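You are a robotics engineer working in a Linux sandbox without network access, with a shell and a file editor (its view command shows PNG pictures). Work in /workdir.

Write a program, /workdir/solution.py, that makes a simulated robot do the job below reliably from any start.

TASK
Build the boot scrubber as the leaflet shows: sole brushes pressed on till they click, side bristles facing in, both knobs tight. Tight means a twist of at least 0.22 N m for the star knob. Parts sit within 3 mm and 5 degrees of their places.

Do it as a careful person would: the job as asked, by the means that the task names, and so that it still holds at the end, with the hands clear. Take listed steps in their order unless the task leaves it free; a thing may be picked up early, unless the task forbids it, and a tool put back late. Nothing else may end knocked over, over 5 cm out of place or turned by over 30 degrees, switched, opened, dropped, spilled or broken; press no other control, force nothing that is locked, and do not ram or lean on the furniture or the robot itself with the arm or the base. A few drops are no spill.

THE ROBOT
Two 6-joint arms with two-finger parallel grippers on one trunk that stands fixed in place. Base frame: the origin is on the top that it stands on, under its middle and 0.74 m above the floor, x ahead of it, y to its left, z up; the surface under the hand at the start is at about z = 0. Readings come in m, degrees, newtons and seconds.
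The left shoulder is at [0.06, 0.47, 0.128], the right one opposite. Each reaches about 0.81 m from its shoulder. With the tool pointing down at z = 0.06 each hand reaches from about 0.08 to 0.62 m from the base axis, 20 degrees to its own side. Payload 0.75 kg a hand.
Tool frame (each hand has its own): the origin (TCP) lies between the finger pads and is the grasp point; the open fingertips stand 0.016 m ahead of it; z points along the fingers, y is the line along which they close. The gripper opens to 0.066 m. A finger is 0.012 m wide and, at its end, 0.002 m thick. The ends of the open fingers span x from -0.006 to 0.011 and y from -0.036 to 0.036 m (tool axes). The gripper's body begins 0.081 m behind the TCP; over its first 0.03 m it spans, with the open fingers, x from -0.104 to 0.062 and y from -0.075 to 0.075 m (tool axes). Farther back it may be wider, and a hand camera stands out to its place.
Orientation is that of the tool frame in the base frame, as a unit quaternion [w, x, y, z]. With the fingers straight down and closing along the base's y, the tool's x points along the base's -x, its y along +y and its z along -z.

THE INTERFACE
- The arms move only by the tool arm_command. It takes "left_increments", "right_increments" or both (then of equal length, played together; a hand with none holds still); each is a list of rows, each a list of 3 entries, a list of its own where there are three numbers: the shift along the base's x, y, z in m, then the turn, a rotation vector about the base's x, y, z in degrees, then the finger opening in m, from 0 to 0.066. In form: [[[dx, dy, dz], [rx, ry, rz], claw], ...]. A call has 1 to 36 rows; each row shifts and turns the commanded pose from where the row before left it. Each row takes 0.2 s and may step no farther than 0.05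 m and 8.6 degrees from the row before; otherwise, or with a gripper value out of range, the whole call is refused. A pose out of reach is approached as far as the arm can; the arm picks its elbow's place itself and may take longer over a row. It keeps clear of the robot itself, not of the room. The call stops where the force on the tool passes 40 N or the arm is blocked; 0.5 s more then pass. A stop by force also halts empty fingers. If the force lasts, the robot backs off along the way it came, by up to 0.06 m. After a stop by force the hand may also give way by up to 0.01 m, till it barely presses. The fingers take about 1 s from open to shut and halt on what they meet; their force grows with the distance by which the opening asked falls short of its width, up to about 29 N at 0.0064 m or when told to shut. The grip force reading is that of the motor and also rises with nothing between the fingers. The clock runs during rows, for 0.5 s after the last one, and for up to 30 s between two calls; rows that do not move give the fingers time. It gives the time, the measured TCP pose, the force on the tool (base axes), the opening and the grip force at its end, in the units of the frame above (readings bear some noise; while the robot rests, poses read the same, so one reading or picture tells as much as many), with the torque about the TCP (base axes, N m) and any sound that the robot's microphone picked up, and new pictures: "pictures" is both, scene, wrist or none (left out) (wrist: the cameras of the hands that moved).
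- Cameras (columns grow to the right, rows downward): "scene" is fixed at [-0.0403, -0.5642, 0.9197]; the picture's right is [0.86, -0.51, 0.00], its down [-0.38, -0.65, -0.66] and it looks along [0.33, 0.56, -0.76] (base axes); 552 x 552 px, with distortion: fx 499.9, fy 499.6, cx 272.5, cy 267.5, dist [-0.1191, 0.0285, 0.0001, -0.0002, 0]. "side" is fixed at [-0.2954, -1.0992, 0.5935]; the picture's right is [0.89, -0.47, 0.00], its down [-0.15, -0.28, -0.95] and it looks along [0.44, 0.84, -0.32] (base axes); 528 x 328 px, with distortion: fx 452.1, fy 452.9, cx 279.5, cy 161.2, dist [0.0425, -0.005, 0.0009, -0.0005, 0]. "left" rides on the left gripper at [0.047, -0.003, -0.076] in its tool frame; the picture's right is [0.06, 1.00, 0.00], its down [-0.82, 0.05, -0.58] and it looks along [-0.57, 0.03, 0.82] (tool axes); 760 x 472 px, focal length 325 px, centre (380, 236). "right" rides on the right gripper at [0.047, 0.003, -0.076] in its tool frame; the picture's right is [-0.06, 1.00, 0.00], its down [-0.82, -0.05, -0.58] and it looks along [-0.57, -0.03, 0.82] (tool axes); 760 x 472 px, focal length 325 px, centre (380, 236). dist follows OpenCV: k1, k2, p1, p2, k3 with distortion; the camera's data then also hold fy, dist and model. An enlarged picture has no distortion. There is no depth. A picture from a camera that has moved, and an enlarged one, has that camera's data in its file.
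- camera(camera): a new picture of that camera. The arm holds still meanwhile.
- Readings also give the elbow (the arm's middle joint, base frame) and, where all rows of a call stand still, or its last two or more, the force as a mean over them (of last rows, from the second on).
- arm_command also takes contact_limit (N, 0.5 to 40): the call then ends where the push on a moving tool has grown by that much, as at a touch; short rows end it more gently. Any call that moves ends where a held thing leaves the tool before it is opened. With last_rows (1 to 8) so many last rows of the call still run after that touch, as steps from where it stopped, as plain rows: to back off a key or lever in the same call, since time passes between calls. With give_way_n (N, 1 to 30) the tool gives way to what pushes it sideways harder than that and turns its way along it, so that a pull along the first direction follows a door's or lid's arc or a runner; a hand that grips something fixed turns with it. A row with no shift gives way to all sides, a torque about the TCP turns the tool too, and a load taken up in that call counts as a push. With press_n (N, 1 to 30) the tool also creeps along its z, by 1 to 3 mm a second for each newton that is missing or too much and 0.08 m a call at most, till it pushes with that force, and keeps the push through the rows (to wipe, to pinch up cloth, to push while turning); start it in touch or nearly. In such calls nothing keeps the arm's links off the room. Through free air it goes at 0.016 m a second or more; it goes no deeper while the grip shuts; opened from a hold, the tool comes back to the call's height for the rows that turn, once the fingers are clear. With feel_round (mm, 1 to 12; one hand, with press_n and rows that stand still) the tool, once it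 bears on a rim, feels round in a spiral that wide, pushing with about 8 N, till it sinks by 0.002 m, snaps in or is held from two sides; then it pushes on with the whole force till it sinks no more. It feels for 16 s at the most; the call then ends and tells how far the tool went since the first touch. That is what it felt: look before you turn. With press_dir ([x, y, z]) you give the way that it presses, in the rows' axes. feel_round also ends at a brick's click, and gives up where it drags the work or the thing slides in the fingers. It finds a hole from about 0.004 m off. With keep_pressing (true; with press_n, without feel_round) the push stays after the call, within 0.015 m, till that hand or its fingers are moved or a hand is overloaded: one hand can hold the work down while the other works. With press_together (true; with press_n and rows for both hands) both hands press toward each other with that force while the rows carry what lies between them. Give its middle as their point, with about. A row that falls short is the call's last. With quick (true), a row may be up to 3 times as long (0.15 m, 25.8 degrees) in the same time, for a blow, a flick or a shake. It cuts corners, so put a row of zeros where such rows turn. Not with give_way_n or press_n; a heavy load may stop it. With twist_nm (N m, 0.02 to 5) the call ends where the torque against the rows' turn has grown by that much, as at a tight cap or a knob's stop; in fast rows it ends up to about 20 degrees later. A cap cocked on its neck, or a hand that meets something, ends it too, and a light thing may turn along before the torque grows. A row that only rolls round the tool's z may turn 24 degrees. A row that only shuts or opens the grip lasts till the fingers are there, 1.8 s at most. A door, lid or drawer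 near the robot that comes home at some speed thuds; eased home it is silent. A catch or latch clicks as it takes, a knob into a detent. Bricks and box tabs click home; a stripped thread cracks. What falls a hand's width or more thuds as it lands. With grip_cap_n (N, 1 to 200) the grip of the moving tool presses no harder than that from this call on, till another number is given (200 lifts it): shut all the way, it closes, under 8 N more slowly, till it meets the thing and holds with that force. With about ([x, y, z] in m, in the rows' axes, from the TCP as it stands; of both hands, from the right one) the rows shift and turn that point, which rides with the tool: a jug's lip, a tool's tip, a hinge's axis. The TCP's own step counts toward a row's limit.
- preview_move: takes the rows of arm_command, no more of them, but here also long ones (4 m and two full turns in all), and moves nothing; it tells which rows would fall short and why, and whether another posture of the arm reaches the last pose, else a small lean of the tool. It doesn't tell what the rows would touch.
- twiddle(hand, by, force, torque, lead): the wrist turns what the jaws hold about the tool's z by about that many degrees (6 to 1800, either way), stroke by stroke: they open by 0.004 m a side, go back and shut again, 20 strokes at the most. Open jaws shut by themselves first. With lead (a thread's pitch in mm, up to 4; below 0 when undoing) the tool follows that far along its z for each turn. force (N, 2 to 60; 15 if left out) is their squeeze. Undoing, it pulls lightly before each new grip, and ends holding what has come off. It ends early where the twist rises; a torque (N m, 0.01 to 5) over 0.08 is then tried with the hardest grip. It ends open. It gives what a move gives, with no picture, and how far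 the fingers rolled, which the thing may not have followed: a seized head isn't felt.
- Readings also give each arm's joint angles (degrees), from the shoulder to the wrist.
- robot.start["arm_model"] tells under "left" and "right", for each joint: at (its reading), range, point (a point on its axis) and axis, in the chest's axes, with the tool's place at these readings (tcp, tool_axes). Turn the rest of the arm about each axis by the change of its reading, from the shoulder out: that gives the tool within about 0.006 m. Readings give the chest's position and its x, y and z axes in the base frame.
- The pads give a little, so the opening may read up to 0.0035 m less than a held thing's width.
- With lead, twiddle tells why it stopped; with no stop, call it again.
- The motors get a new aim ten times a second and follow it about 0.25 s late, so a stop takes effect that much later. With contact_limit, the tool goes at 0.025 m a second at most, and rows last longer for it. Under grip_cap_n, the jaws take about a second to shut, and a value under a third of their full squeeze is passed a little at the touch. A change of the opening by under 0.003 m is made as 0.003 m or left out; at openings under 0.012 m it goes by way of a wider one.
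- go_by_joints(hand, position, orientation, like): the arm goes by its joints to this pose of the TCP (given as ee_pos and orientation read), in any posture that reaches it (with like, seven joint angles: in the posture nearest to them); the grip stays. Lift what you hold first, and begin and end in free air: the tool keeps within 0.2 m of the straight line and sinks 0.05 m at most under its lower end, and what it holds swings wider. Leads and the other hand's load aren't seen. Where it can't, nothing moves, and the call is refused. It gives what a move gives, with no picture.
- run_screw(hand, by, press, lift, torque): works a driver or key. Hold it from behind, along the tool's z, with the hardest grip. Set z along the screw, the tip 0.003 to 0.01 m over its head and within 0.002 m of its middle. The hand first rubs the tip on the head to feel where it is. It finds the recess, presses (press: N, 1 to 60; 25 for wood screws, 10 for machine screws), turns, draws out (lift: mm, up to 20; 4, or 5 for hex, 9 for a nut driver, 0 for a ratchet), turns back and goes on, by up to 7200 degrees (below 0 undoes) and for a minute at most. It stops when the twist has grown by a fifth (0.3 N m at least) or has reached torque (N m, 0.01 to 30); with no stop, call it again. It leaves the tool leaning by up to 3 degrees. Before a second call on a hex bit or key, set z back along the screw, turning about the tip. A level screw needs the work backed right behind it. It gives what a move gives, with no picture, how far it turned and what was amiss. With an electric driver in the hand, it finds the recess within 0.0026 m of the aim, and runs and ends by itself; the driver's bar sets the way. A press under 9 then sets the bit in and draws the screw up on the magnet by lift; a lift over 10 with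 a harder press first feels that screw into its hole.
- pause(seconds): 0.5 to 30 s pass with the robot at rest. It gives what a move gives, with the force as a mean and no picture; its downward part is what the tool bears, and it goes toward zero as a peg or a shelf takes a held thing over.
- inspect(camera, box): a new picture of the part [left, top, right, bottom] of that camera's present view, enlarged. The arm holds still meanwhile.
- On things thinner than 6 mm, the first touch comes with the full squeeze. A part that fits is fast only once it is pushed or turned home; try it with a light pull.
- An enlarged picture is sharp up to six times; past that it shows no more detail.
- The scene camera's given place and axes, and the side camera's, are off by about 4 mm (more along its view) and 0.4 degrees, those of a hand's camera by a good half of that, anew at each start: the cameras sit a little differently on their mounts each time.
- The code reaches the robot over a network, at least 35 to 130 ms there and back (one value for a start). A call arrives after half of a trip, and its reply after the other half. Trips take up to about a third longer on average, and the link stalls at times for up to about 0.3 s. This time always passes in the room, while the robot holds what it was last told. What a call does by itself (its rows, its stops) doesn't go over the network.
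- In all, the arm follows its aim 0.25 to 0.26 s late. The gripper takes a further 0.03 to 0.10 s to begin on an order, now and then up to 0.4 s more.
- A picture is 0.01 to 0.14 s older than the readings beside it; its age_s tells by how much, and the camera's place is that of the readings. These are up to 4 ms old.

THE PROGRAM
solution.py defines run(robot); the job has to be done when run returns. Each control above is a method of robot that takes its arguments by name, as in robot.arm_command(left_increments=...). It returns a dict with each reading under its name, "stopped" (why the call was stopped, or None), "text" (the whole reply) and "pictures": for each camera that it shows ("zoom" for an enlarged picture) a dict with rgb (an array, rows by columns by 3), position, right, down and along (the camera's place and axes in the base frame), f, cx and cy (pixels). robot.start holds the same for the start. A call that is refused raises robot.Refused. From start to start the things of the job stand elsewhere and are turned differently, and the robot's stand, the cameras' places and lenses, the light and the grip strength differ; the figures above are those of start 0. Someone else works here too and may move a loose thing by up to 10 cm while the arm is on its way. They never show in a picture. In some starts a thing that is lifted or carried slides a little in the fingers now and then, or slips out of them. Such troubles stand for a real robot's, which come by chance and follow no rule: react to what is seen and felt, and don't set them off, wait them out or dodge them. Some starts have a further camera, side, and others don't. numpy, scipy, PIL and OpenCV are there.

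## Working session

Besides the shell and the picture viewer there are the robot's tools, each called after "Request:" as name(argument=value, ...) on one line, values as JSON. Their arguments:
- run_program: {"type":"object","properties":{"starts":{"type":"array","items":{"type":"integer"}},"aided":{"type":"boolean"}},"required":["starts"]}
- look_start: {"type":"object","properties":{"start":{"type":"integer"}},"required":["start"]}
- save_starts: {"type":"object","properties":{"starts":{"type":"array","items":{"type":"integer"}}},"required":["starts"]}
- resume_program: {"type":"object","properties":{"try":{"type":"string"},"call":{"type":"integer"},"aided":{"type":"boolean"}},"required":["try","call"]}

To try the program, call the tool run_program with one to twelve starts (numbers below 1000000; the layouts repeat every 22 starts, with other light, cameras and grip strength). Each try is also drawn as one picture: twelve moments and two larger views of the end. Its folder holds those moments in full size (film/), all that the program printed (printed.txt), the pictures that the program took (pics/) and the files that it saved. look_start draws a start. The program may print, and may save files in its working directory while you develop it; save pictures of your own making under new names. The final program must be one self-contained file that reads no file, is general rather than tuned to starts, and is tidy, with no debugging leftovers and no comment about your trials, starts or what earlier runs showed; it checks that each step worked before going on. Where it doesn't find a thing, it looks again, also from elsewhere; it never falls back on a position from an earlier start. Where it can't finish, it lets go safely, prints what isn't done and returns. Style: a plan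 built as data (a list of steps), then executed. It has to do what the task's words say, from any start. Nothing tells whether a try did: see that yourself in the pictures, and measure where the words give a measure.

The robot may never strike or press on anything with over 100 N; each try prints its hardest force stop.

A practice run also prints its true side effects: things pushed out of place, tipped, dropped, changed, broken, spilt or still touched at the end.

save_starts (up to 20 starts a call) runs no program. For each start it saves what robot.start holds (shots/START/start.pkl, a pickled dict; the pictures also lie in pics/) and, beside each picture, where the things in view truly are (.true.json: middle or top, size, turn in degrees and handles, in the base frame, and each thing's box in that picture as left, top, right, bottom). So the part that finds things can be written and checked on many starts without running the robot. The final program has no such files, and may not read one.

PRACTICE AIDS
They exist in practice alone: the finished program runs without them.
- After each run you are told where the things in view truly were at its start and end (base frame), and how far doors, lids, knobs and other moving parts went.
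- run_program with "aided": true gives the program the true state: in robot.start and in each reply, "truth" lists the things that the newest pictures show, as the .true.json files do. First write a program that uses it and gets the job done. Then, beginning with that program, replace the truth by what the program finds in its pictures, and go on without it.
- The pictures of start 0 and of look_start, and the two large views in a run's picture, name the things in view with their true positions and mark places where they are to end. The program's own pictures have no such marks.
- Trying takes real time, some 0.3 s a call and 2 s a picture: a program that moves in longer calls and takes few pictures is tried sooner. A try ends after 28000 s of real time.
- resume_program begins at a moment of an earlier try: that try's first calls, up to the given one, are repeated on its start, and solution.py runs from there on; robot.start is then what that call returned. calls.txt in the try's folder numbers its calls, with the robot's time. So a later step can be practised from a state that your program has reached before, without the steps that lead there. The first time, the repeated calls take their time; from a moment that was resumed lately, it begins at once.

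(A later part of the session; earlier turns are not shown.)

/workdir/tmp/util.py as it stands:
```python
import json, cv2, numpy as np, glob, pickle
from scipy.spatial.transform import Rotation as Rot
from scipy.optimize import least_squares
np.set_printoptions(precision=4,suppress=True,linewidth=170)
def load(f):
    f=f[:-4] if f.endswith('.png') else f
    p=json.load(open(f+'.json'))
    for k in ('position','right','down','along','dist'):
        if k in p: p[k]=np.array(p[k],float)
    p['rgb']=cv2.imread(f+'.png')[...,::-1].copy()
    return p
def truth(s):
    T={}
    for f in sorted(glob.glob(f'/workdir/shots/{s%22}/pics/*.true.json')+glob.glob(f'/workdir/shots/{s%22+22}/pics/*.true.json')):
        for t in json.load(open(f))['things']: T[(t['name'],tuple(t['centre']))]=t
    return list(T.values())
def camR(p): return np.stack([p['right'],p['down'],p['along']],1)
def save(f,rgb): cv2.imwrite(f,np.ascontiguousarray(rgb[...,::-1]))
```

```bash
cd /workdir; cat src/e_arm.py
```

```text
# ---------------------------------------------------------------- one arm

WIDE, STILL = 0.066, np.zeros(6)
EASY_LOW, EASY_HIGH = np.array([-120, -75, 27, -115, 18, -168]), np.array([120, 66, 165, 115, 121, 168])
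USUAL_PLAY = np.array([0.1, 0.8, 0.35, 0.1, 0.2, 0.1])


class Setback(Exception):
    """A move or a check went wrong; the step may be tried afresh."""


def camera_pose(picture):
    axes = np.stack([picture["right"], picture["down"], picture["along"]], 1)
    return pose(picture["position"], Rotation.from_matrix(axes).as_matrix())


def between(a, b, share):
    return nudged(a, share * offset(b, a))


class Arm:
    """Moves one arm by its true pose: the readings are put right by the calibration, the joints' play is taken up."""

    def __init__(self, robot, side):
        self.robot, self.side = robot, side
        model = robot.start["arm_model"][side]
        self.linkage = Linkage(np.add(robot.start["chest position"], model["point"][1]))
        self.zeros, self.mount = np.zeros(6), np.eye(4)
        self.absorb(robot.start)
        self.claw, self.aim, self.lag, self.play, self.sounds = WIDE, self.q.copy(), np.zeros(6), USUAL_PLAY, []
        picture = robot.start["pictures"][side]
        self.lens, self.white = inv(self.reading) @ camera_pose(picture), table_colour(picture["rgb"])
        self.optics = picture
        self.sightings, self.load = [], None

    def absorb(self, reply):
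        def read(name):
            return reply[f"{self.side}_{name}"]
        w, x, y, z = read("orientation")
        self.reading = pose(read("ee_pos"), Rotation.from_quat([x, y, z, w]).as_matrix())
        self.q = np.delete(read("joint angles"), 2)
        exact = self.linkage.joints(self.reading, self.q)
        if exact is not None and np.abs(exact - self.q).max() < 0.5:
            self.q = exact
        self.opening, self.force, self.reply = read("opening"), np.array(read("ft_force")), reply
        return reply

    def truly(self, q, reading, zeros=None):
        """The true pose of something on the hand, from its pose as read."""
        return self.linkage.tool(q + (self.zeros if zeros is None else zeros)) @ inv(self.linkage.tool(q)) @ reading

    @property
    def tool(self):
        return self.truly(self.q, self.reading)

    @property
    def joints(self):
        return self.q + self.zeros

    def body(self, q=None, opening=None):
        upper, fore, tool = self.linkage.links(self.joints if q is None else q)
        return [(BASE, pose(self.linkage.shoulder)), (UPPER_LINK, upper), (FORE_LINK, fore),
                *hand(self.tool if q is None else tool, self.opening if opening is None else opening)]

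    def reach(self, tool):
        """Joint angles for a pose, well inside the arm's range; None if there are none."""
        q = self.linkage.joints(tool)
        return q if q is not None and (q > EASY_LOW).all() and (q < EASY_HIGH).all() else None

    @staticmethod
    def strain(q):
        """How near a posture is to the ends of the arm's range: 0 for not at all."""
        return float((ramp(np.minimum(q - EASY_LOW, EASY_HIGH - q), 25, 0) ** 2).sum())

    def line(self, target, pace):
        """Joint angles along the straight way to a pose, a row for each pace, slowing down at the end."""
        q, origin, way = self.joints, self.tool, []
        distance, angle = apart(target, origin)
        count = int(max(distance / pace, angle / min(6.0, pace * 400))) + 1
        for k in range(1, count + 1):
            q = self.linkage.joints(between(origin, target, np.sin(np.pi / 2 * k / count)), q)
            if q is None or (q < JOINT_LOW).any() or (q > JOINT_HIGH).any():
                raise Setback("a pose is out of reach")
            way.append(q)
        return way

    def sweep(self, start, end):
        """Joint angles evenly from one posture to another, slowing down at the end."""
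        length = max(np.abs(end - start).max() / 7, apart(self.linkage.tool(start), self.linkage.tool(end))[0] / 0.04)
        return [start + (end - start) * np.sin(np.pi / 2 * share) for share in np.linspace(0, 1, int(1.4 * length) + 3)[1:]]

    def call(self, control, **arguments):
        reply = self.absorb(control(**arguments))
        if reply.get("heard"):
            self.sounds.append(str(reply["heard"]))
        if reply["stopped"] or "press_n" in arguments or "hand" in arguments:
            self.aim = self.q.copy()
        return reply

    def command(self, rows, **options):
        for start in range(0, len(rows), 36):
            part = [[(row[:3]).tolist(), np.degrees(row[3:]).tolist(), self.claw] for row in rows[start:start + 36]]
            reply = self.call(self.robot.arm_command, **{f"{self.side}_increments": part}, **options)
            if reply["stopped"]:
                break
        return reply

    def follow(self, way, free=True, **options):
        """Runs through true joint angles, one row each. Each joint is led by its lag, and by its play the way it turns.

        After a free move, one that touches nothing, the lag is learnt anew.
        """
        origin, last, rows, sense = self.q, self.q, [], np.zeros(6)
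        for q in way:
            step = q - self.zeros - last
            step[np.abs(step) < np.where(step * sense > 0, 0, 0.06 + self.play / 5)] = 0
            last, sense = last + step, np.where(step == 0, sense, np.sign(step))
            slack = np.clip(self.aim - last - self.lag, -self.play, self.play)
            aim = last + self.lag + np.where(sense == 0, slack, sense * self.play)
            row = offset(self.linkage.tool(aim), self.linkage.tool(self.aim))
            count = int(max(np.linalg.norm(row[:3]) / 0.049, np.degrees(np.linalg.norm(row[3:])) / 8.5)) + 1
            rows += [row / count] * count
            self.aim = aim
        reply = self.command(rows + [STILL] * 2, **options)
        if free and not reply["stopped"]:
            lead = self.aim - self.q
            lag = np.where(sense != 0, lead - sense * self.play, np.clip(self.lag, lead - self.play, lead + self.play))
            self.lag = self.lag + (lag - self.lag) * (0.9 if np.abs(last - origin).max() > 10 else 0.4)
        return reply

    def measure_play(self):
        """Rocks all joints to and fro a little."""
        middle, leads = self.joints, []
        for side in (1, -1, 1):
            self.run(self.sweep(self.joints, middle + side * np.array([1.5, 1.5, -1.5, 2, 2, 2])))
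            leads.append(self.aim - self.q)
        self.play = 0.3 * USUAL_PLAY + 0.3 * np.abs((leads[0] + leads[2]) / 2 - leads[1])
        self.lag = (leads[1] + leads[2]) / 2
        note("play", self.side, self.play, leads[0] - leads[2])  #D

    def run(self, way, **options):
        reply = self.follow(way, **options)
        if reply["stopped"]:
            raise Setback(f"the {self.side} arm was stopped: {reply['stopped']}")

    def go(self, target, pace=0.02, **options):
        self.run(self.line(target, pace), **options)

    def close_in(self, target, way, distances, **options):
        """Comes to a pose along a direction in stages, each of which makes up for the last one's miss."""
        for distance in distances:
            self.go(pose(-distance * MM * way) @ target, 0.005, **options)

    def relax(self):
        """Stops pressing on what the tool touches."""
        self.follow([self.joints], free=False)

    def fingers(self, opening, **options):
        self.claw = float(np.clip(opening, 0, WIDE))
        return self.command([STILL] * 3, **options)


def calibrate(arms, landmark):
    """Solves for the arms' joint zeros and camera seats from their sightings of a landmark; gives its pose."""
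    landmark = shift(*landmark[:2, 3]) @ turn(Z, heading(landmark[:3, 0]))
    doubts = np.r_[spread((30, 30, 0.5), (0.1, 0.1, 5)), np.tile(np.r_[1.2, 0.6, 0.6, 3, 3, 3, spread(2.5, 0.25)], len(arms))]

    def misses(x):
        values, out = x * doubts, [x]
        place = nudged(landmark, values[:6])
        for arm, own in zip(arms, values[6:].reshape(-1, 12)):
            mount = nudged(np.eye(4), own[6:])
            out += [weight @ offset(arm.truly(q, camera, own[:6]) @ mount @ seen, place)
                    for q, camera, seen, weight in arm.sightings]
        return np.concatenate(out)

    values = least_squares(misses, np.zeros(len(doubts)), loss="soft_l1", f_scale=2.0, xtol=1e-4).x * doubts
    for arm, own in zip(arms, values[6:].reshape(-1, 12)):
        arm.zeros, arm.mount = own[:6], nudged(np.eye(4), own[6:])
    return nudged(landmark, values[:6])
```

```bash
cd /workdir; cat src/f_bench.py
```

```text
# ---------------------------------------------------------------- what stands where

CALIBRATION_VIEWS = {
    "left": [(0, 78, 0.30), (80, 80, 0.27), (140, 82, 0.27), (-10, 50, 0.30), (-90, 75, 0.28), (-150, 80, 0.27), (-40, 85, 0.25)],
    "right": [(0, 60, 0.30), (-40, 55, 0.30), (30, 55, 0.30), (-10, 35, 0.33), (60, 60, 0.30), (10, 42, 0.28)]}
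TOUR = [("left", (0.24, 0.42)), ("left", (0.48, 0.42)), ("left", (0.42, 0.10)), ("right", (0.20, -0.16)), ("right", (0.40, -0.14))]
PARKED = {"left": shift(0.32, 0.36, 0.28) @ DOWN, "right": shift(0.28, -0.50, 0.32) @ DOWN}


class Thing:
    def __init__(self, kind):
        self.kind, self.place, self.seat, self.views = kind, None, None, []

    @property
    def fitted(self):
        return self.seat is not None

    @property
    def middle(self):
        return carry(self.place, self.kind.shape.middle)


def first(options):
    return next((option for option in options if option is not None), None)


def zoom_box(picture, camera, points):
    """The part of a camera's picture that holds these points."""
    matrix = np.array([[picture["f"], 0, picture["cx"]], [0, picture["f"], picture["cy"]], [0, 0, 1]], float)
    local = carry(inv(camera), points)
    local[:, :2] = np.clip(local[:, :2] / np.maximum(local[:, 2:], 0.01), -1.2, 1.2)
    local[:, 2] = 1
    pixels = cv2.projectPoints(local, np.zeros(3), np.zeros(3), matrix, np.array(picture.get("dist", [0] * 5), float))[0][:, 0]
    size = np.array(picture["rgb"].shape[1::-1])
    half = np.minimum(size * max(1 / 6, (np.ptp(pixels, axis=0) / size).max()), size) / 2
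    middle = np.clip((pixels.min(0) + pixels.max(0)) / 2, half, size - half)
    return [int(v) for v in (*(middle - half), *(middle + half))]


def around(point, radius):
    return point + radius * np.vstack([np.eye(3), -np.eye(3)])


class Bench:
    """Keeps track of the things on the table by looking, and moves the arms clear of them."""

    def __init__(self, robot):
        self.robot = robot
        self.arms = {side: Arm(robot, side) for side in ("left", "right")}
        self.left, self.right = self.arms.values()
        self.scene = robot.start["pictures"]["scene"]
        self.scene_camera, self.scene_white = camera_pose(self.scene), table_colour(self.scene["rgb"])
        self.last_overview, self.chance = [], np.random.default_rng(0)
        self.frame, self.board, self.holder = Thing(FRAME), Thing(BOARD), Thing(HOLDER)
        self.parts = [Thing(kind) for kind in (YELLOW_SOLE, SIDE_BRUSH, SIDE_BRUSH, BLACK_SOLE, BLACK_SOLE, KNOB, KNOB, BAR)]

    def standing(self, but=()):
        return [thing for thing in (self.frame, self.board, self.holder, *self.parts) if thing.place is not None and thing not in but]

    def shapes(self, but=()):
        return [(thing.kind.shape, thing.place) for thing in self.standing(but)]

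    # ---- pictures

    def masked(self, view, margin):
        return view.without(self.left.body() + self.right.body() + ROOM[:1], margin)

    def scene_view(self, points):
        box = zoom_box(self.scene, camera_pose(self.scene), points)
        picture = self.robot.inspect(camera="scene", box=box)["pictures"]["zoom"]
        camera = self.scene_camera @ inv(camera_pose(self.scene)) @ camera_pose(picture)
        return self.masked(View(picture, camera, self.scene_white, (0.3, 0.03)), 5)

    def overview(self):
        """The work area in two halves, from the scene camera."""
        xs, (low, high) = WORK_AREA
        self.last_overview = [self.scene_view(np.array([(x, y, 0.03) for x in xs for y in ys])) for ys in ((0.15, high), (low, 0.22))]
        return self.last_overview

    def hand_view(self, arm, points=None):
        camera = arm.tool @ arm.lens @ arm.mount
        if points is None:
            picture = self.robot.camera(camera=arm.side)["pictures"][arm.side]
        else:
            picture = self.robot.inspect(camera=arm.side, box=zoom_box(arm.optics, camera, points))["pictures"]["zoom"]
        margin = int((4 if arm.sightings else 14) * picture["f"] / arm.optics["f"])
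        return self.masked(View(picture, camera, arm.white, (0.5, 0.12)), margin)

    def viewpoint(self, arm, target, azimuth, elevation, distance, spin=0):
        """Joint angles from which the hand's camera sees the target above the fingertips; None if there are none."""
        sight = (turn(Z, azimuth) @ turn(Y, elevation))[:3, 0]
        tool = turn(sight, spin) @ turn(Z, azimuth) @ turn(Y, elevation + 16 - 90) @ DOWN
        tool[:3, 3] = target - distance * sight - tool[:3, :3] @ arm.lens[:3, 3]
        return arm.reach(tool)

    def try_travel(self, arm, q):
        """Takes the open hand to a posture if it is safe there and on the way."""
        way = self.route(arm, q, WIDE) if q is not None and self.clearance(arm, q, WIDE) > 0.02 else None
        if way:
            arm.claw = WIDE
            arm.run(way)
        return bool(way)

    def look(self, arm, target, distance, azimuths, elevation=62):
        """Views of a point from the hand's camera, as nearly in these directions as the arm can."""
        views, azimuths = [], list(azimuths)
        self.make_room(arm)
        while azimuths:
            options = [(q, azimuth, 2 * abs(aside) + 5 * abs(higher) + 1000 * farther + 40 * arm.strain(q))
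                       for azimuth in azimuths for aside in (0, -25, 25, -55, 55) for higher in (0, 12, -12, 24)
                       for farther in (0, 0.06) for spin in range(0, 360, 45) if elevation + higher <= 90
                       for q in [self.viewpoint(arm, target, azimuth + aside, elevation + higher, distance + farther, spin)]
                       if q is not None]
            options.sort(key=lambda option: option[2] + np.abs(option[0] - arm.joints).max() / 2)
            reached = first(azimuth for q, azimuth, _ in options[:150] if self.try_travel(arm, q))
            if reached is None:
                break
            azimuths.remove(reached)
            views.append(self.hand_view(arm))
        return views

    def tour(self):
        views = []
        for side, (x, y) in TOUR:
            arm, point = self.arms[side], np.array([x, y, 0.02])
            views += self.look(arm, point, 0.3, [heading(point - arm.linkage.shoulder)], 72)
        self.park(self.right)
        return views

    # ---- finding things

    def hunt(self, kind, views, area, but=(), tries=3):
        """The likeliest pose of a thing of this kind within the area, other than those known; None if there is none."""
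        known = [thing for thing in self.standing(but) if thing.kind.paint == kind.paint or kind.paint == WOOD]
        fresh = [view.without([(thing.kind.shape, thing.place) for thing in known], 2) for view in views]
        step = max(kind.shape.radius / 10, 0.005)
        spots, level = grid(*area, step), kind.rests[0][0] @ pose(kind.key) @ at(z=4)
        signs = [pick(v.paints[kind.paint] * (1 - v.blind), v.project(spots + level[:3, 3]), cv2.BORDER_CONSTANT) for v in fresh]
        spots = spots[(np.max(signs, axis=0) > 0.6) & np.all([solid.gap(spots) > 0 for solid in ROOM[0][0].solids], axis=0)]
        if not len(spots):
            return None
        others, found = self.shapes(but), []
        for rest, period in kind.rests:
            poses = [turn(Z, yaw) @ at(z=4 if kind.fitting else 0) @ rest for yaw in range(0, period, 12)]
            scores = cover(kind.shape, poses, spots, fresh, kind.halo)
            for _ in range(tries):
                k, i = np.unravel_index(scores.argmax(), scores.shape)
                if scores[k, i] <= 0:
                    break
                guess = sharpen(kind.shape, pose(spots[i]) @ poses[k], fresh, step, kind.halo)
                fit = Fit(kind.shape, guess, views, kind.doubt(guess), others, axes=guess @ inv(rest))
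                share, seen = agreement(kind.shape, fit.place, fresh, kind.paint, others)
                hole, hole_seen = agreement(kind.shape, fit.place, fresh, HOLE, others)
                afloat = max(0, abs(carry(fit.place, kind.shape.corners)[:, 2].min() / MM - 4) - 7)
                afloat += max(0, np.degrees(np.arccos(min(1, fit.place[2, :3] @ rest[2, :3]))) - 7)
                area = cover(kind.shape, [fit.place], np.zeros((1, 3)), fresh)[0, 0] / kind.shape.radius ** 2 / max(seen, 1)
                note("  cand", kind.name, period, fit.place, fit.quality, share, seen, area, hole, hole_seen, afloat)  #D
                if fit.quality > 0.35 and share > 0.65 and seen > 0.4:
                    merit = fit.quality + share + min(seen, 1) + area / 2 + (hole - 0.4) * min(hole_seen, 1) - afloat / 20
                    found.append((merit, fit.place))
                alike = np.abs((np.arange(len(poses)) - k) * 12 % period - period / 2) > period / 2 - 40
                scores[np.ix_(alike, np.linalg.norm(spots - spots[i], axis=1) < 0.04)] = 0
        return max(found, key=lambda f: f[0])[1] if found else None

    def seek(self, thing, views, area=WORK_AREA):
        """Looks for a thing in these views and notes where it is."""
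        place = None
        if thing.kind is BAR and not thing.fitted:
            both = self.hunt(HELD_BAR, views, area, (thing, self.holder), 6)
            if both is not None:
                self.holder.place, place = both, both @ at(z=8)
        thing.place = self.hunt(thing.kind, views, area, (thing,)) if place is None and thing.kind is not BAR else place
        note("seek", thing.kind.name, thing.place)  #D
        return thing.place is not None

    def take_stock(self, views):
        """Forgets the loose parts that aren't where they were, and looks for all that are missing."""
        for thing in self.parts:
            if thing.place is not None and not thing.fitted:
                shown = self.holder if thing.kind is BAR and self.holder.place is not None else thing
                share, seen = agreement(shown.kind.shape, shown.place, views, shown.kind.paint, self.shapes((thing, shown)))
                if seen > 0.3 and share < 0.6:
                    thing.place = None
        for thing in self.parts:
            if thing.place is None:
                self.seek(thing, views)
        if self.board.place is None:
            self.seek(self.board, views, (WORK_AREA[0], (self.frame.place[1, 3] + 0.1, WORK_AREA[1][1])))

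    def sight_frame(self, arm):
        """Takes the frame in the hand's camera as one more sighting for the calibration."""
        view, guess = self.hand_view(arm), self.frame.place
        view.slack = (0.01, 0.001)
        for step in (0.012,) if arm.sightings else (0.03, 0.012):
            guess = sharpen(FRAME.shape, guess, [view], step)
        fit = Fit(FRAME.shape, guess, [view], (20, 5), reaches=(20, 10, 5, 2.5))
        note("sight", arm.side, fit.quality, offset(fit.place, self.frame.place) * 1000)  #D
        if fit.quality > 0.5:
            weight = np.linalg.cholesky(np.linalg.inv(fit.covariance + np.diag(spread(0.4, 0.15) ** 2))).T
            arm.sightings.append((arm.q, arm.reading @ arm.lens, inv(view.camera) @ fit.place, weight))
            self.frame.place = calibrate(list(self.arms.values()), self.frame.place)

    def get_bearings(self):
        """Finds the frame, calibrates both arms and the scene camera on it, and finds the parts."""
        if not self.seek(self.frame, self.overview()) and not self.seek(self.frame, self.tour()):
            raise Setback("the frame wasn't found")
        for arm in (self.right, self.left):
            middle = self.frame.place[:3, 3]
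            for azimuth, elevation, distance in CALIBRATION_VIEWS[arm.side]:
                if self.try_travel(arm, self.viewpoint(arm, middle, heading(middle - arm.linkage.shoulder) + azimuth, elevation, distance)):
                    self.sight_frame(arm)
            if len(arm.sightings) < 3:
                raise Setback(f"the {arm.side} hand's camera didn't show the frame")
            arm.measure_play()
            self.park(arm)
        view = self.scene_view(carry(self.frame.place, FRAME.shape.corners))
        view.slack = (0.01, 0.001)
        seen = Fit(FRAME.shape, sharpen(FRAME.shape, self.frame.place, [view], 0.012), [view], (10, 0.6))
        fit = Fit(FRAME.shape, self.frame.place, [view.seen_from(self.frame.place @ inv(seen.place) @ view.camera, (6, 0.4))],
                  (0.01, 0.001), reaches=(2.5, 1.2))
        note("scene", seen.quality, fit.quality, offset(fit.cameras[0], view.camera) * 1000)  #D
        if fit.quality > 0.4:
            self.scene_camera = fit.cameras[0] @ inv(view.camera) @ self.scene_camera
        self.take_stock(self.tour() + self.overview())

    # ---- moving about

    def clearance(self, arm, q, opening, but=(), load=None):
        """The least gap between the arm in this posture, with its load, and all else."""
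        body = arm.body(q, opening)
        if load is not None:
            body.append((load[0].kind.shape, body[3][1] @ load[1]))
            but = (*but, load[0])
        links, rest = (np.vstack([carry(place, shape.probes) for shape, place in part]) for part in (body[1:3], body[3:]))
        other = self.right if arm is self.left else self.left
        points = np.vstack([links, rest])
        return min([shape.gap(place, points) for shape, place in ROOM + self.shapes(but) + other.body()] +
                   [shape.gap(place, rest) for shape, place in body[:2]])

    def route(self, arm, q, opening):
        """A way to a posture that keeps clear of everything; None if there is none."""
        def gap(posture):
            return self.clearance(arm, posture, max(opening, arm.opening), load=arm.load)

        def above(posture, height):
            tool = arm.linkage.tool(posture)
            inward = unit((arm.linkage.shoulder - tool[:3, 3]) * (1, 1, 0))
            return first(arm.reach(pose(height * Z + back * inward) @ tool) for back in (0, 0.04, 0.08))

        start, hub = arm.joints, arm.reach(PARKED[arm.side])
        margin = min(0.015, gap(start) - MM, gap(q) - MM)
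        detours = [[]] + [via for h in (0.05, 0.12) for via in ([above(start, h)], [above(q, h)], [above(start, h), above(q, h)])]
        for via in detours + [[*before, hub, *after] for before in ([], [above(start, 0.1)]) for after in ([], [above(q, 0.1)])]:
            if any(posture is None for posture in via):
                continue
            way = [posture for a, b in itertools.pairwise([start, *via, q]) for posture in arm.sweep(a, b)]
            if all(gap(posture) > margin for a, b in itertools.pairwise([start, *way]) for posture in ((a + b) / 2, b)):
                return way
        return None

    def travel(self, arm, q, opening=None):
        opening = arm.claw if opening is None else opening
        way = None if q is None else self.route(arm, q, opening)
        if way is None:
            raise Setback("there is no clear way")
        arm.claw = opening
        arm.run(way)

    def park(self, arm):
        if apart(arm.tool, PARKED[arm.side])[0] > 0.03:
            self.travel(arm, arm.reach(PARKED[arm.side]))

    def make_room(self, arm):
        self.park(self.right if arm is self.left else self.left)
```

```bash
cd /workdir; cat src/g_work.py src/h_job.py
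```

```text
# ---------------------------------------------------------------- picking up and setting down

BACK_OFF, LIFT, CELL, STEEPEST = 0.05, 0.06, 0.005, -0.45
IN_HAND_DOUBT = (4, 0.5, 3), (0.5, 4, 0.5)


class Move:
    """An arm, a grip (the tool's pose in the thing's axes), the openings for taking and letting go, and where the thing goes."""

    def __init__(self, arm, grip_pose, width, taking, leaving, target):
        self.arm, self.grip, self.width, self.taking, self.leaving, self.target = arm, grip_pose, width, taking, leaving, target


def raised(place, height):
    return pose(height * Z) @ place


class Handler(Bench):
    """Finds, picks up, turns and sets down the loose parts."""

    def stance(self, arm, tool, rise):
        """The cost of working at this pose of the tool, with room to back off and to rise; None if out of reach."""
        if tool[2, 2] > STEEPEST:
            return None
        postures = []
        for place in (tool, tool @ shift(z=-BACK_OFF), raised(tool, rise)):
            postures.append(arm.reach(place))
            if postures[-1] is None or np.abs(postures[-1] - postures[0]).max() > 45:
                return None
        return 2 * max(arm.strain(q) for q in postures) + abs(postures[0][3]) / 60

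    def leeway(self, arm, tool, thing, openings, rise):
        """The first of these openings that is clear of all else at this pose, and a cost for a close shave; None if none is."""
        for place in (tool @ shift(z=-BACK_OFF), raised(tool, rise)):
            if self.clearance(arm, arm.reach(place), openings[-1], (thing,)) < 0.006:
                return None
        gaps = []
        for k, opening in enumerate(openings):
            gaps.append((min(0.008, self.clearance(arm, arm.reach(tool), opening, (thing,))) - k * MM, k))
            if gaps[-1][0] >= 0.004:
                break
        gap, k = max(gaps)
        return (openings[k], (0.008 - gap) / 0.003) if gap + k * MM > 0.0015 else None

    def plan(self, thing, place, grips, targets, rise, accept=lambda target: True):
        """The cheapest move of a thing from a pose to one of the (target, cost) pairs; None if there is none."""
        options, moves = [], []
        for arm, (index, (grip_pose, width, cost)) in itertools.product(self.arms.values(), enumerate(grips)):
            at_pick = self.stance(arm, place @ grip_pose, LIFT)
            for target, extra in targets if at_pick is not None else ():
                at_target = self.stance(arm, target @ grip_pose, rise)
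                if at_target is not None:
                    swing = np.abs(arm.reach(place @ grip_pose) - arm.reach(target @ grip_pose)).max()
                    options.append((cost + extra + at_pick + at_target + swing / 200, arm.side, index, target))

        @functools.cache
        def at_start(side, index):
            grip_pose, width, _ = grips[index]
            openings = [min(WIDE, width + spare) for spare in (0.022, 0.015, 0.009)]
            return self.leeway(self.arms[side], place @ grip_pose, thing, openings, LIFT)

        for cost, side, index, target in sorted(options, key=lambda option: option[0]):
            if moves and cost + 1 > min(total for total, _ in moves):
                break
            arm, (grip_pose, width, _) = self.arms[side], grips[index]
            taking = at_start(side, index)
            leaving = taking and self.leeway(arm, target @ grip_pose, thing, [width + 0.011, width + 0.007], rise)
            if leaving and accept(target):
                moves.append((cost + taking[1] + leaving[1], Move(arm, grip_pose, width, taking[0], leaving[0], target)))
        if rise == 0.04 or sys._getframe(1).f_code.co_name != "leads_on": note("plan", thing.kind.name, len(options), len(moves), *[(round(c, 1), m.arm.side, fmt(m.grip), fmt(m.target), m.taking, m.leaving) for c, m in sorted(moves, key=lambda m: m[0])[:1]])  #D
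        return min(moves, key=lambda move: move[0])[1] if moves else None

    def level_places(self, thing, views):
        """For each level that things can be set on: its height, and maps of where it is and of the room above it."""
        cells = grid(*WORK_AREA, CELL)
        size = len(np.unique(cells[:, 1])), len(np.unique(cells[:, 0]))
        levels = [(np.eye(4), (1, 1), STEEL), (self.frame.place @ at(z=PLATE_TOP), (0.127, 0.102), GREEN)]
        if self.board.place is not None:
            levels.append((self.board.place @ at(z=BOARD_TOP), (0.082, 0.117), WOOD))
        if sum(part.fitted for part in self.parts if part.kind in (YELLOW_SOLE, BLACK_SOLE)) == 3:
            levels.append((self.frame.place @ at(0, ROW_Y, PLATE_TOP + SOLE_TOP), (0.064, 0.072), None))
        shapes = self.shapes((thing,)) + ROOM[:2] + [arm.body()[0] for arm in self.arms.values()]
        for place, half, paint in levels:
            height = place[2, 3]
            points = cells + height * Z
            ground, right, seen = (np.abs(carry(inv(place), points)[:, :2]) < half).all(1), 0, 0
            for view in views if paint is not None else ():
                eye, pixels = view.camera[:3, 3], view.project(points)
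                shown = view.shows(pixels) & (cast(self.shapes(), eye, points + 0.003 * Z - eye)[0] > 1)
                right, seen = right + shown * pick(view.paints[paint], pixels), seen + shown
            free = np.pad(np.ones(np.subtract(size, 2), np.uint8), 1)
            for corners in (carry(where, solid.corners) for shape, where in shapes for solid in shape.solids):
                if corners[:, 2].max() > height + 0.004 and corners[:, 2].min() < height + 0.07:
                    cv2.fillConvexPoly(free, cv2.convexHull(np.int32(((corners - cells[0])[:, :2] / CELL).round())), 0)
            ground = cv2.medianBlur(np.float32(ground & (right >= 0.5 * seen)).reshape(size), 3)
            yield height, ground, cv2.distanceTransform(free, cv2.DIST_L2, 5) * CELL

    def free_places(self, thing, rests, levels):
        """Poses in which a thing could be set down, each with a cost, the cheapest first."""
        spots, found = grid(*WORK_AREA, 3 * CELL), []
        for (height, ground, room), yaw in itertools.product(levels, range(0, 360, 15)):
            for rest in rests:
                place = turn(Z, yaw) @ rest
                low, high = (extreme(carry(rest, thing.kind.shape.corners), axis=0) for extreme in (np.min, np.max))
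                outline = np.array([(x, y, 0) for x in np.linspace(low[0], high[0], 5) for y in np.linspace(low[1], high[1], 9)])
                middle = outline.mean(0)
                whole, core = (((spots - spots[0])[:, None] + carry(turn(Z, yaw), middle + (outline - middle) * scale))[..., :2] / CELL
                               for scale in (1, 0.8))
                gaps = pick(room, whole, cv2.BORDER_CONSTANT).min(1)
                good = np.flatnonzero((pick(ground, core, cv2.BORDER_CONSTANT).min(1) > 0.5) & (gaps > 0.009))
                costs = 0.03 / gaps[good] + np.linalg.norm(spots[good] - thing.middle, axis=1) + self.chance.random(len(good))
                found += [(pose(spots[i] + height * Z) @ place, cost) for i, cost in zip(good, costs)]
        return sorted(found, key=lambda option: option[1])

    def plan_stage(self, thing, goals, rise):
        """A move that sets a thing down where, and in a way that, it is nearer to being fitted; None if there is none."""
        kind, levels = thing.kind, list(self.level_places(thing, thing.views + self.last_overview))

        def leads_on(target):
            place = kind.settled(target)
            return abs(place[2, 2]) < 0.9 or self.plan(thing, place, kind.fitting, goals, rise) is not None

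        for stage in kind.stages:
            rests = [rest for rest in stage if any(max((rest @ g)[2, 2], (thing.place @ g)[2, 2]) < STEEPEST for g, _, _ in kind.grips)]
            places = self.free_places(thing, rests[:4], levels) if rests else []
            note("stage", len(rests), len(places))  #D
            for count in (150, 400, 900):
                batch = places[:count // 3] + places[count // 3::len(places) // count + 1]
                move = batch and self.plan(thing, thing.place, kind.grips, batch, 0.04, leads_on)
                if move:
                    return move
        return None

    def set_down(self, move):
        arm, (thing, hold) = move.arm, move.arm.load
        tool = move.target @ inv(hold)
        self.travel(arm, arm.reach(raised(tool, 0.04)))
        self.check_grip(move)
        arm.close_in(tool, -Z, (20, 9))
        for height in (2, -2, -5):
            arm.close_in(tool, -Z, (height,), free=False)
            note("set", height, e6(arm.tool, tool), arm.force)  #D
            if offset(arm.tool, tool)[2] > (height + 2.5) * MM:
                break
        arm.relax()
        self.let_go(move)
        thing.place = thing.kind.settled(thing.place)

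    def nearest_arm(self, thing):
        return min(self.arms.values(), key=lambda arm: np.linalg.norm(thing.middle - arm.linkage.shoulder) - 0.05 * (arm is self.left))

    def examine(self, thing):
        """Looks closely at a thing, and all round if it isn't where it was."""
        for attempt in range(3):
            if thing.place is None:
                self.take_stock(self.overview() + (self.tour() if attempt else []))
            if thing.place is not None:
                arm, middle = self.nearest_arm(thing), thing.middle
                if thing.kind is KNOB:
                    distance, across = 0.2, heading(middle - arm.linkage.shoulder) + 90
                else:
                    distance, across = 0.27, heading(thing.place[:3, 0 if thing.kind is BAR else 1]) + 90
                thing.views = self.look(arm, middle, distance, (across, across + 180))
                found = thing.views and self.seek(thing, thing.views, [(v - 0.05, v + 0.05) for v in middle[:2]])
                snap(thing.kind.name[:5], thing.views, [(thing.kind.shape, thing.place)] if found else [], middle)  #D
                if found:
                    return
                thing.place = None
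        raise Setback(f"the {thing.kind.name} wasn't found")

    def take(self, thing, move):
        """Checks from just above that the thing is still there, grips it and lifts it."""
        arm, kind = move.arm, thing.kind
        self.make_room(arm)
        self.travel(arm, arm.reach(thing.place @ move.grip @ shift(z=-BACK_OFF)), WIDE)
        views = [self.hand_view(arm)] + [view.seen_from(view.camera, (1.5, 0.3)) for view in thing.views]
        fit = Fit(kind.shape, thing.place, views, kind.doubt(thing.place), self.shapes((thing,)), (6, 3, 1.5))
        note("pre", fit.place, fit.qualities, e6(fit.place, thing.place))  #D
        snap("pre", views[:1], [(kind.shape, fit.place)])  #D
        if fit.qualities[0] < 0.3:
            thing.place = None
            raise Setback(f"the {kind.name} has moved")
        thing.place, tool = fit.place, fit.place @ move.grip
        arm.claw = move.taking
        arm.close_in(tool, tool[:3, 2], (36, 26))
        arm.close_in(tool, tool[:3, 2], (0,), free=False, contact_limit=20)
        miss = offset(inv(tool) @ arm.tool, np.eye(4))
        note("at grip", miss * 1000, arm.force)  #D
        if np.linalg.norm(miss[:3]) > 0.006:
            raise Setback(f"the fingers didn't get round the {kind.name}")
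        arm.fingers(0)
        note("shut", arm.opening, move.width, arm.force, e6(arm.tool, tool))  #D
        arm.load = thing, inv(move.grip @ shift(miss[0], 0, miss[2]))
        self.check_grip(move)
        arm.go(raised(arm.tool, LIFT), 0.012)
        thing.place = None
        note("lifted", arm.opening, arm.force)  #D
        self.check_grip(move)

    def check_grip(self, move):
        arm = move.arm
        if not max(0.0008, move.width - 0.009) < arm.opening < move.width + 0.005:
            raise Setback(f"the {arm.load[0].kind.name} isn't held as it should be")

    def let_go(self, move, place=None):
        arm, (thing, hold) = move.arm, move.arm.load
        thing.place, arm.load = arm.tool @ hold if place is None else place, None
        arm.fingers(move.leaving)
        arm.go(arm.tool @ shift(z=-BACK_OFF), 0.01)

    def check_frame(self):
        """Makes sure by the scene camera where the frame is, and with it what is fitted to it."""
        view = self.scene_view(carry(self.frame.place, FRAME.shape.corners))
        fit = Fit(FRAME.shape, self.frame.place, [view], ((5, 5, 0.1), (0.05, 0.05, 2)), self.shapes((self.frame,)))
        note("frame", fit.quality, e6(fit.place, self.frame.place))  #D
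        if fit.quality > 0.4:
            self.frame.place = fit.place
        else:
            was = self.frame.place
            if not self.seek(self.frame, self.overview()):
                self.frame.place = was
                raise Setback("the frame wasn't found")
        for thing in self.parts:
            if thing.fitted:
                thing.place = self.frame.place @ thing.seat
        return view

    def line_up(self, move, seat, rise):
        """Holds the part over its seat, measures it and the frame there, and gives the tool's pose that seats it."""
        arm, (thing, hold) = move.arm, move.arm.load
        shape = thing.kind.shape
        self.travel(arm, arm.reach(raised(self.frame.place @ seat, rise) @ inv(hold)))
        self.check_grip(move)
        held, others = (shape, arm.tool @ hold), self.shapes((self.frame,))
        views = [self.hand_view(arm), self.scene_view(np.vstack([carry(self.frame.place, FRAME.shape.corners), carry(held[1], shape.corners)]))]
        frame = Fit(FRAME.shape, self.frame.place, [view.without([held], 8).seen_from(view.camera, slack)
                                                    for view, slack in zip(views, ((0.01, 0.001), (2, 0.2)))],
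                    ((3, 3, 1), (0.3, 0.3, 1)), others, (6, 3, 1.5))
        views = [view.seen_from(camera, slack) for view, camera, slack in zip(views, frame.cameras, ((0.5, 0.05), (0.3, 0.01)))]
        part = Fit(shape, held[1], views, IN_HAND_DOUBT, others + [(FRAME.shape, frame.place)], axes=arm.tool)
        note("line_up", frame.qualities, e6(frame.place, self.frame.place), part.qualities, e6(inv(arm.tool) @ part.place, hold))  #D
        snap("hover", [v.seen_from(c) for v, c in zip(views, part.cameras)], [(shape, part.place), (FRAME.shape, frame.place)])  #D
        arm.load = thing, inv(arm.tool) @ part.place
        return frame.place @ seat @ inv(arm.load[1])


# ---------------------------------------------------------------- fitting the parts

class Fitter(Handler):
    """Brings each part to its seat on the frame and makes it fast."""

    def fetch(self, thing, seat, step):
        """Picks a part up in a grip that suits its seat, setting it down on the way as often as that takes."""
        for _ in range(5):
            self.examine(thing)
            goals = [(self.frame.place @ seat @ twin, 0) for twin in thing.kind.twins]
            move = self.plan(thing, thing.place, thing.kind.fitting, goals, step.rise * MM)
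            if move:
                self.take(thing, move)
                return move
            move = self.plan_stage(thing, goals, step.rise * MM)
            if not move:
                break
            self.take(thing, move)
            self.set_down(move)
        raise Setback(f"there is no way to get hold of the {thing.kind.name}")

    def lower(self, arm, tool, height):
        """Asks for so many mm above the seat, whatever is in the way, and gives the height that was reached."""
        arm.close_in(tool, -Z, (height,), free=False)
        note("lower", height, e6(arm.tool, tool), arm.force, arm.opening)  #D
        return offset(arm.tool, tool)[2] / MM

    def feel(self, arm, tool):
        arm.command([STILL] * 3, press_n=7, feel_round=4, press_dir=[0, 0, -1])
        note("felt", e6(arm.tool, tool), arm.force, arm.opening)  #D
        return offset(arm.tool, tool)[2] / MM

    def engage(self, move, seat, step):
        """Gets the held part started on its pins, stud or slots; gives the tool's pose that seats it."""
        arm = move.arm
        for _ in range(4):
            tool = self.line_up(move, seat, step.rise * MM)
            arm.close_in(tool, -Z, step.meet + np.array([20, 11, 4]))
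            note("over", e6(arm.tool, tool))  #D
            arm.sounds.clear()
            height = self.lower(arm, tool, step.meet - 7)
            if height > step.meet - 3.5:
                height = self.feel(arm, tool)
            if height < step.meet - 3.5 and np.linalg.norm(offset(arm.tool, tool)[:2]) < 0.005:
                return tool
            arm.go(raised(arm.tool, 0.025), 0.008)
        raise Setback(f"the {arm.load[0].kind.name} wouldn't go on")

    def press_on(self, move, seat, step):
        arm = move.arm
        tool = self.engage(move, seat, step)
        self.lower(arm, tool, 0)
        for force in (14, 24):
            arm.command([STILL] * 8, press_n=force, press_dir=[0, 0, -1])
            note("press", force, e6(arm.tool, tool), arm.force, arm.sounds)  #D
        arm.relax()

    def slide_down(self, move, seat, step):
        arm = move.arm
        tool = self.engage(move, seat, step)
        for height in (*range(int(step.meet) - 18, 0, -10), -4):
            self.lower(arm, tool, height)
        arm.relax()

    def screw_on(self, move, seat, step):
        arm = move.arm
        tool = self.line_up(move, seat, step.rise * MM)
        arm.close_in(tool, -Z, step.meet + np.array([20, 11, 4]))
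        keep(self, tool=tool)  #D
        self.lower(arm, tool, step.meet - 7)
        self.feel(arm, tool)
        for _ in range(3):
            arm.call(self.robot.twiddle, hand=arm.side, by=1800, lead=1.25, torque=0.3)
            note("twiddled", e6(arm.tool, tool), arm.force, arm.opening)  #D

    def carry_out(self, step):
        self.check_frame()
        self.take_stock(self.overview())
        taken = [part.seat[:3, 3] for part in self.parts if part.fitted]
        seats = [seat for seat in step.seats if not any(np.allclose(seat[:3, 3], other) for other in taken)]
        seat = max(seats, key=lambda seat: np.linalg.norm((self.frame.place @ seat)[:3, 3] - self.right.linkage.shoulder))
        thing = min((part for part in self.parts if part.kind is step.kind and not part.fitted),
                    key=lambda part: 2 if part.place is None else -part.place[2, 2])
        move = self.fetch(thing, seat, step)
        seat = min((seat @ twin for twin in thing.kind.twins), key=lambda seat: apart(self.frame.place @ seat, move.target)[1])
        step.fit(self, move, seat, step)
        self.let_go(move, self.frame.place @ seat)
        thing.seat = seat
        self.park(move.arm)


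class Step:
    """One part to fit. meet: its height over its seat, in mm, where it first touches; rise: where it is lined up."""

    def __init__(self, what, kind, seats, fit, meet, rise):
        self.what, self.kind, self.seats, self.fit, self.meet, self.rise = what, kind, seats, fit, meet, rise


OUTER_PINS = [at(s * PIN_GAP, ROW_Y, PLATE_TOP) for s in (-1, 1)]
FACING_IN = [at(s * STUD_X, ROW_Y, PEDESTAL_TOP + SIDE_HALF) @ turn(Z, 90 + 90 * s) for s in (-1, 1)]
STUD_ENDS = [at(s * STUD_X, ROW_Y, PEDESTAL_TOP + 2 * SIDE_HALF) for s in (-1, 1)]
PLAN = [
    Step("yellow sole brush on the middle pins", YELLOW_SOLE, [at(0, ROW_Y, PLATE_TOP)], Fitter.press_on, 12, 63),
    Step("first black sole brush on outer pins", BLACK_SOLE, OUTER_PINS, Fitter.press_on, 12, 63),
    Step("second black sole brush on outer pins", BLACK_SOLE, OUTER_PINS, Fitter.press_on, 12, 63),
    Step("mud bar in its slots", BAR, [at(0, SLOT_Y, PLATE_TOP)], Fitter.slide_down, 34.5, 60),
    Step("first side brush on its stud", SIDE_BRUSH, FACING_IN, Fitter.slide_down, 64, 88),
    Step("second side brush on its stud", SIDE_BRUSH, FACING_IN, Fitter.slide_down, 64, 88),
    Step("first star knob tight", KNOB, STUD_ENDS, Fitter.screw_on, 14, 40),
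    Step("second star knob tight", KNOB, STUD_ENDS, Fitter.screw_on, 14, 40),
]
```

```bash
cd /workdir; cat solution.py tmp/dev.py tmp/lib.py tmp/ed.py
```

```text
import sys; sys.path.insert(0,'/workdir/tmp')
from dev import *
def job(robot):
    b=Fitter(robot); b.get_bearings()
    for i,s in enumerate(PLAN):
        keep(b,step=i); b.carry_out(s)
def run(robot): guarded(job,robot)
"""dev harness: runs src/* with notes to dbg.txt, records calls"""
import sys,os,time,pickle,traceback; sys.path.insert(0,'/workdir/tmp')
import lib
from lib import *
LOG=open('dbg.txt','w') if '/runs/' in os.getcwd() else sys.stdout
STATE=dict(n=0,t=0,truth={},pics=0)
def fmt(a):
    if isinstance(a,(list,tuple)): return '('+' '.join(map(fmt,a))+')'
    if isinstance(a,np.ndarray) and a.shape==(4,4):
        return '<%.1f %.1f %.1f|y%.1f t%.1f>'%(*(a[:3,3]*1e3),heading(a[:3,1]),np.degrees(np.arccos(np.clip(a[2,2],-1,1))))
    if isinstance(a,np.ndarray): return '['+' '.join('%.2f'%v if abs(v)<10 else '%.1f'%v for v in a.ravel())+']'
    if isinstance(a,(float,np.floating)): return '%.3g'%a
    return str(a)
def note(*a): print('%d:%.0f'%(STATE['n'],STATE['t']),*map(fmt,a),file=LOG,flush=True)
lib.note=note
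def e6(a,b): return offset(a,b)*np.r_[[1e3]*3,[57.3]*3]
lib.e6=e6
def snap(name,views,things,at=None,rad=.1):
    if views and ('/runs/' in os.getcwd() or STATE.get('snap')):
        ims=[draw(v,things) if at is None else crop(v,at,rad if not name.startswith('star') else .04,things,420) for v in views]
        save(('' if '/runs/' in os.getcwd() else '/workdir/tmp/')+'s%03d_%s.jpg'%(STATE['n'],name.replace(' ','')),tile(ims,min(len(views),3)))
lib.snap=snap; lib.fmt=fmt
KINDS={k.name:k for k in vars(lib).values() if isinstance(k,Kind)}
def keep(b,**more):
    """save the bench's knowledge at this call"""
    things=[b.frame,b.board,b.holder,*b.parts]
    d=dict(things=[{k:v for k,v in vars(t).items() if k not in('kind','views')} for t in things],more=more,
           arms=[{**{k:v for k,v in vars(a).items() if k not in('robot','linkage','load','reply')},'load':a.load and (things.index(a.load[0]),a.load[1])} for a in b.arms.values()],
           own={k:v for k,v in vars(b).items() if k not in('robot','arms','left','right','frame','board','holder','parts')})
    if '/runs/' in os.getcwd(): pickle.dump(d,open('k%03d.pkl'%STATE['n'],'wb'))
    note('KEPT',*more.values())
lib.keep=keep
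def restore(cls,robot,d,n):
    S=pickle.load(open(f'/workdir/runs/{d}/k{n:03d}.pkl','rb'))
    now=robot.start; robot.start=pickle.load(open('/workdir/shots/0/start.pkl','rb')); b=cls(robot); robot.start=now
    things=[b.frame,b.board,b.holder,*b.parts]; STATE['n']=n
    for t,v in zip(things,S['things']): vars(t).update(v)
    for a,v in zip(b.arms.values(),S['arms']):
        vars(a).update(v); a.load=v['load'] and (things[v['load'][0]],v['load'][1])
    vars(b).update(S['own'])
    return b,S['more']
class Rec:
    def __init__(s,robot): s.r=robot; s.start=robot.start; s.Refused=robot.Refused; s.f=open('log.pkl','wb'); s.put(robot.start)
    def put(s,x):
        r=x[2] if isinstance(x,tuple) else x
        pics={k:{**p,'rgb':cv2.imencode('.png',p['rgb'],[16,1])[1]} for k,p in (r.get('pictures') or {}).items()}
        r={**r,'pictures':pics}; pickle.dump((*x[:2],r) if isinstance(x,tuple) else r,s.f); s.f.flush()
    def __getattr__(s,n):
        f=getattr(s.r,n)
        def g(**kw):
            r=f(**kw); s.put((n,kw,r)); STATE['n']+=1; STATE['t']=r.get('time',STATE['t']); seen(n,kw,r); return r
        return g
def seen(n,kw,r):
    extra=[l for l in r.get('text','').split('\n') if l and not l.startswith(('left','right','chest','time','truth','picture','stops so far'))] if n not in('inspect','camera') else []
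    if extra or r.get('stopped'): note('   !',n,r.get('stopped'),' | '.join(extra)[:500],[k for k in r if not k.startswith(('left','right','chest')) and k not in('time','text','stopped','pictures')])
def read_log(d):
    out=[]
    with open(d+'/log.pkl','rb') as f:
        while True:
            try: x=pickle.load(f)
            except EOFError: break
            out.append(x)
    return out
def unpack(r): return {**r,'pictures':{k:{**p,'rgb':cv2.imdecode(p['rgb'],1)} for k,p in r['pictures'].items()}}
class End(BaseException): pass
class Replay:
    class Refused(Exception): pass
    def __init__(s,d,stop=10**9,strict=True): s.log=read_log(d); s.start=unpack(s.log[0]); s.stop=stop; STATE['n']=0
    def __getattr__(s,n):
        def g(**kw):
            STATE['n']+=1
            if STATE['n']>=min(len(s.log),s.stop+1): raise End('end of log')
            m,k,r=s.log[STATE['n']]
            if m!=n: raise End('diverged at %d: %s vs %s'%(STATE['n'],n,m))
            STATE['t']=r.get('time',STATE['t']); seen(n,kw,r); return unpack(r)
        return g
def guarded(f,robot):
    t0=time.time()
    try: f(Rec(robot))
    except Exception: note(traceback.format_exc()[-700:]); print("CRASH",traceback.format_exc()[-90:])
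    note('real',time.time()-t0,'cpu',time.process_time())
# ---- record views and searches for offline regression
REC=dict(f=open('seeks.pkl','wb') if '/runs/' in os.getcwd() else None)
def put(x):
    if REC['f']: pickle.dump(x,REC['f']); REC['f'].flush()
_init=View.__init__
def _vinit(self,picture,camera,white,slack): _init(self,picture,camera,white,slack); self.white=white; self.n=STATE['n']
View.__init__=_vinit
_masked=Bench.masked
def _m(self,view,margin):
    v=_masked(self,view,margin); put(('view',v.n,dict(png=cv2.imencode('.png',v.rgb,[16,1])[1],f=v.f,cx=v.centre[0]+.5,cy=v.centre[1]+.5,camera=v.camera,blind=np.packbits(v.blind>.5),slack=v.slack,white=v.white))); return v
Bench.masked=_m
def allthings(b): return [b.frame,b.board,b.holder,*b.parts]
_seek=Bench.seek
def _s(self,thing,views,*a):
    before=[(t.place,t.seat) for t in allthings(self)]; r=_seek(self,thing,views,*a)
    put(('seek',STATE['n'],dict(thing=allthings(self).index(thing),views=[v.n for v in views],args=a,before=before,after=thing.place))); return r
Bench.seek=_s
class Seeks:
    def __init__(s,d):
        s.raw={}; s.seeks=[]; s.cache={}
        with open(f'/workdir/runs/{d}/seeks.pkl','rb') as f:
            while True:
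                try: k,n,x=pickle.load(f)
                except EOFError: break
                if k=='view': s.raw[n]=x
                else: s.seeks.append({**x,'n':n})
    def view(s,n):
        if n not in s.cache:
            d=s.raw[n]; rgb=cv2.imdecode(d['png'],1); v=View({**d,'rgb':rgb},d['camera'],d['white'],d['slack']); v.n=n
            v.blind=np.unpackbits(d['blind'])[:rgb.size//3].reshape(rgb.shape[:2]).astype(np.float32); s.cache[n]=v
        return s.cache[n]
    def bench(s,k):
        class R: start=pickle.load(open('/workdir/shots/0/start.pkl','rb'))
        b=Fitter(R)
        for t,(p,seat) in zip(allthings(b),k['before']): t.place,t.seat=p,seat
        return b,allthings(b)[k['thing']],[s.view(n) for n in k['views']]
import sys,glob; sys.path.insert(0,'/workdir/tmp')
from util import *
for _f in sorted(glob.glob('/workdir/src/*.py')): exec(compile(open(_f).read(),_f,'exec'))
def campose(p):
    return pose(p['position'],Rotation.from_matrix(camR(p)).as_matrix())
def draw(view,things,edges=None,scale=1,img=None,col=(255,0,255)):
    im=cv2.resize(view.rgb,None,fx=scale,fy=scale,interpolation=cv2.INTER_CUBIC) if img is None else img
    for i,(sh,pl) in enumerate(things):
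        e=Edges(view,sh,pl,[t for j,t in enumerate(things) if j!=i],reach=3)
        m=e.pull(np.zeros(len(e.index)),1.0)[2]
        for p,mm in zip(e.pixels,m): cv2.circle(im,tuple((((p+.5)*scale-.5)*16).astype(int).tolist()),14,col if mm>.1 else (255,255,0),-1,cv2.LINE_AA,4)
    return im
def tile(ims,cols):
    h=max(i.shape[0] for i in ims); w=max(i.shape[1] for i in ims); rows=(len(ims)+cols-1)//cols
    M=np.zeros((rows*h,cols*w,3),np.uint8)
    for k,i in enumerate(ims): M[(k//cols)*h:(k//cols)*h+i.shape[0],(k%cols)*w:(k%cols)*w+i.shape[1]]=i
    return M
def fitcam(v,things,reaches=(40,20,10,5,4)):
    for reach in reaches:
        es=[Edges(v,sh,pl,[t for j,t in enumerate(things) if j!=i],reach=reach) for i,(sh,pl) in enumerate(things)]
        cam=v.camera
        for blur in np.geomspace(reach/2,max(reach/8,0.6),6):
            mv=lambda c: np.concatenate([e.moved(pl,c) for e,(sh,pl) in zip(es,things)])
            m=mv(cam); J=np.stack([(mv(nudged(cam,1e-5*d))-m)/1e-5 for d in np.eye(6)],1)
            pl_=[e.pull(e.moved(pl,cam),blur) for e,(sh,pl) in zip(es,things)]
            g=np.concatenate([p[0] for p in pl_]); w=np.concatenate([p[1] for p in pl_])
            if reach>10: w=w*np.concatenate([e.inner!=e.outer for e in es])
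            H=J.T@(w[:,None]*J)+np.diag([1/.01**2]*3+[1/.05**2]*3)
            cam=nudged(cam,np.linalg.solve(H,J.T@(w*g)))
        v.camera=cam
    return np.mean(np.concatenate([p[2] for p in pl_])>.1),np.linalg.inv(H)
PAL=np.array([[0,200,0],[200,130,70],[255,255,0],[0,60,255],[255,0,255],[60,90,90]],np.float32)
def paintpic(v): return np.clip(sum(p[...,None]*c for p,c in zip(v.paints,PAL)),0,255).astype(np.uint8)
def views9(s):
    D=pickle.load(open(f'/workdir/tmp/v9_{s}.pkl','rb')); V=[]
    for d in D['views']:
        v=View(d,d['camera'],table_colour(d['rgb']) if 0 else D['white']['scene'] if d['slack'][0]==.3 else D['white']['left'] if d['camera'][1,3]>-0.0 else D['white']['right'],d['slack']); v.blind=d['blind']; V.append(v)
    D['V']=V
    return D
def crop(v,centre,rad,things=(),size=380,wire=False):
    c=v.project(np.array(centre)); r=rad*v.f/np.linalg.norm(v.camera[:3,3]-centre); k=size/(2*r)
    M=np.array([[k,0,size/2-k*c[0]],[0,k,size/2-k*c[1]]]); im=cv2.warpAffine(v.rgb,M,(size,size),flags=cv2.INTER_CUBIC)
    im=np.clip(255*(im/255.)**.7,0,255).astype(np.uint8)
    for i,(sh,pl) in enumerate(things):
        e=Edges(v,sh,pl,[t for j,t in enumerate(things) if j!=i],reach=3)
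        m=e.pull(np.zeros(len(e.index)),1.0)[2]
        for p,mm in zip(e.pixels,m): cv2.circle(im,tuple(((p*k+M[:,2])*16).astype(int).tolist()),14,(255,0,255) if mm>.1 else (255,255,0),-1,cv2.LINE_AA,4)
    return im
def true_bench(cls,s,flip=1):
    class R: start=pickle.load(open(f'/workdir/shots/{s}/start.pkl','rb'))
    b=cls(R)
    for t in truth(s):
        n,c,yaw,tilt=t['name'],np.array(t['centre']),t['yaw'],t.get('tilt',0)
        th={'scrubber frame':[b.frame],'sole brush board':[b.board]}.get(n) or [p for p in b.parts if p.kind.name in n and p.place is None]
        if not th: continue
        th=th[0]; k=th.kind; R_=turn(Z,yaw)
        if k is FRAME: R_=turn(Z,yaw)
        if 'sole brush' in k.name and tilt>45: R_=R_@turn(Y,92*flip)
        if k is KNOB: R_=R_@turn(X,tilt)
        th.place=pose(c)@R_@pose(-k.shape.middle)
        if k is FRAME: th.place[2,3]=0
        if k is BAR: b.holder.place=th.place@at(z=-8)
    if b.board.place is None:
        u=[p for p in b.parts if 'sole' in p.kind.name and p.place is not None and p.place[2,2]>.9]
        b.board.place=at(335,352)@turn(Z,-90)
    for a in b.arms.values():
        a.q=a.reach(PARKED[a.side]); a.reading=a.linkage.tool(a.q)
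    return b
V='/workdir/src/b_vision.py'; P='/workdir/src/c_parts.py'; K='/workdir/src/d_kin.py'; A='/workdir/src/e_arm.py'; B='/workdir/src/f_bench.py'; W='/workdir/src/g_work.py'; J='/workdir/src/h_job.py'
def sub(f,a,b):
    s=open(f).read(); assert s.count(a)==1,(f,a,s.count(a)); open(f,'w').write(s.replace(a,b))
def span(f,a,b,new):
    """replace from the start of a up to the start of b"""
    s=open(f).read(); assert s.count(a)==1,(f,a,s.count(a)); i=s.index(a); j=s.index(b,i+1) if b else len(s); open(f,'w').write(s[:i]+new+s[j:])
```

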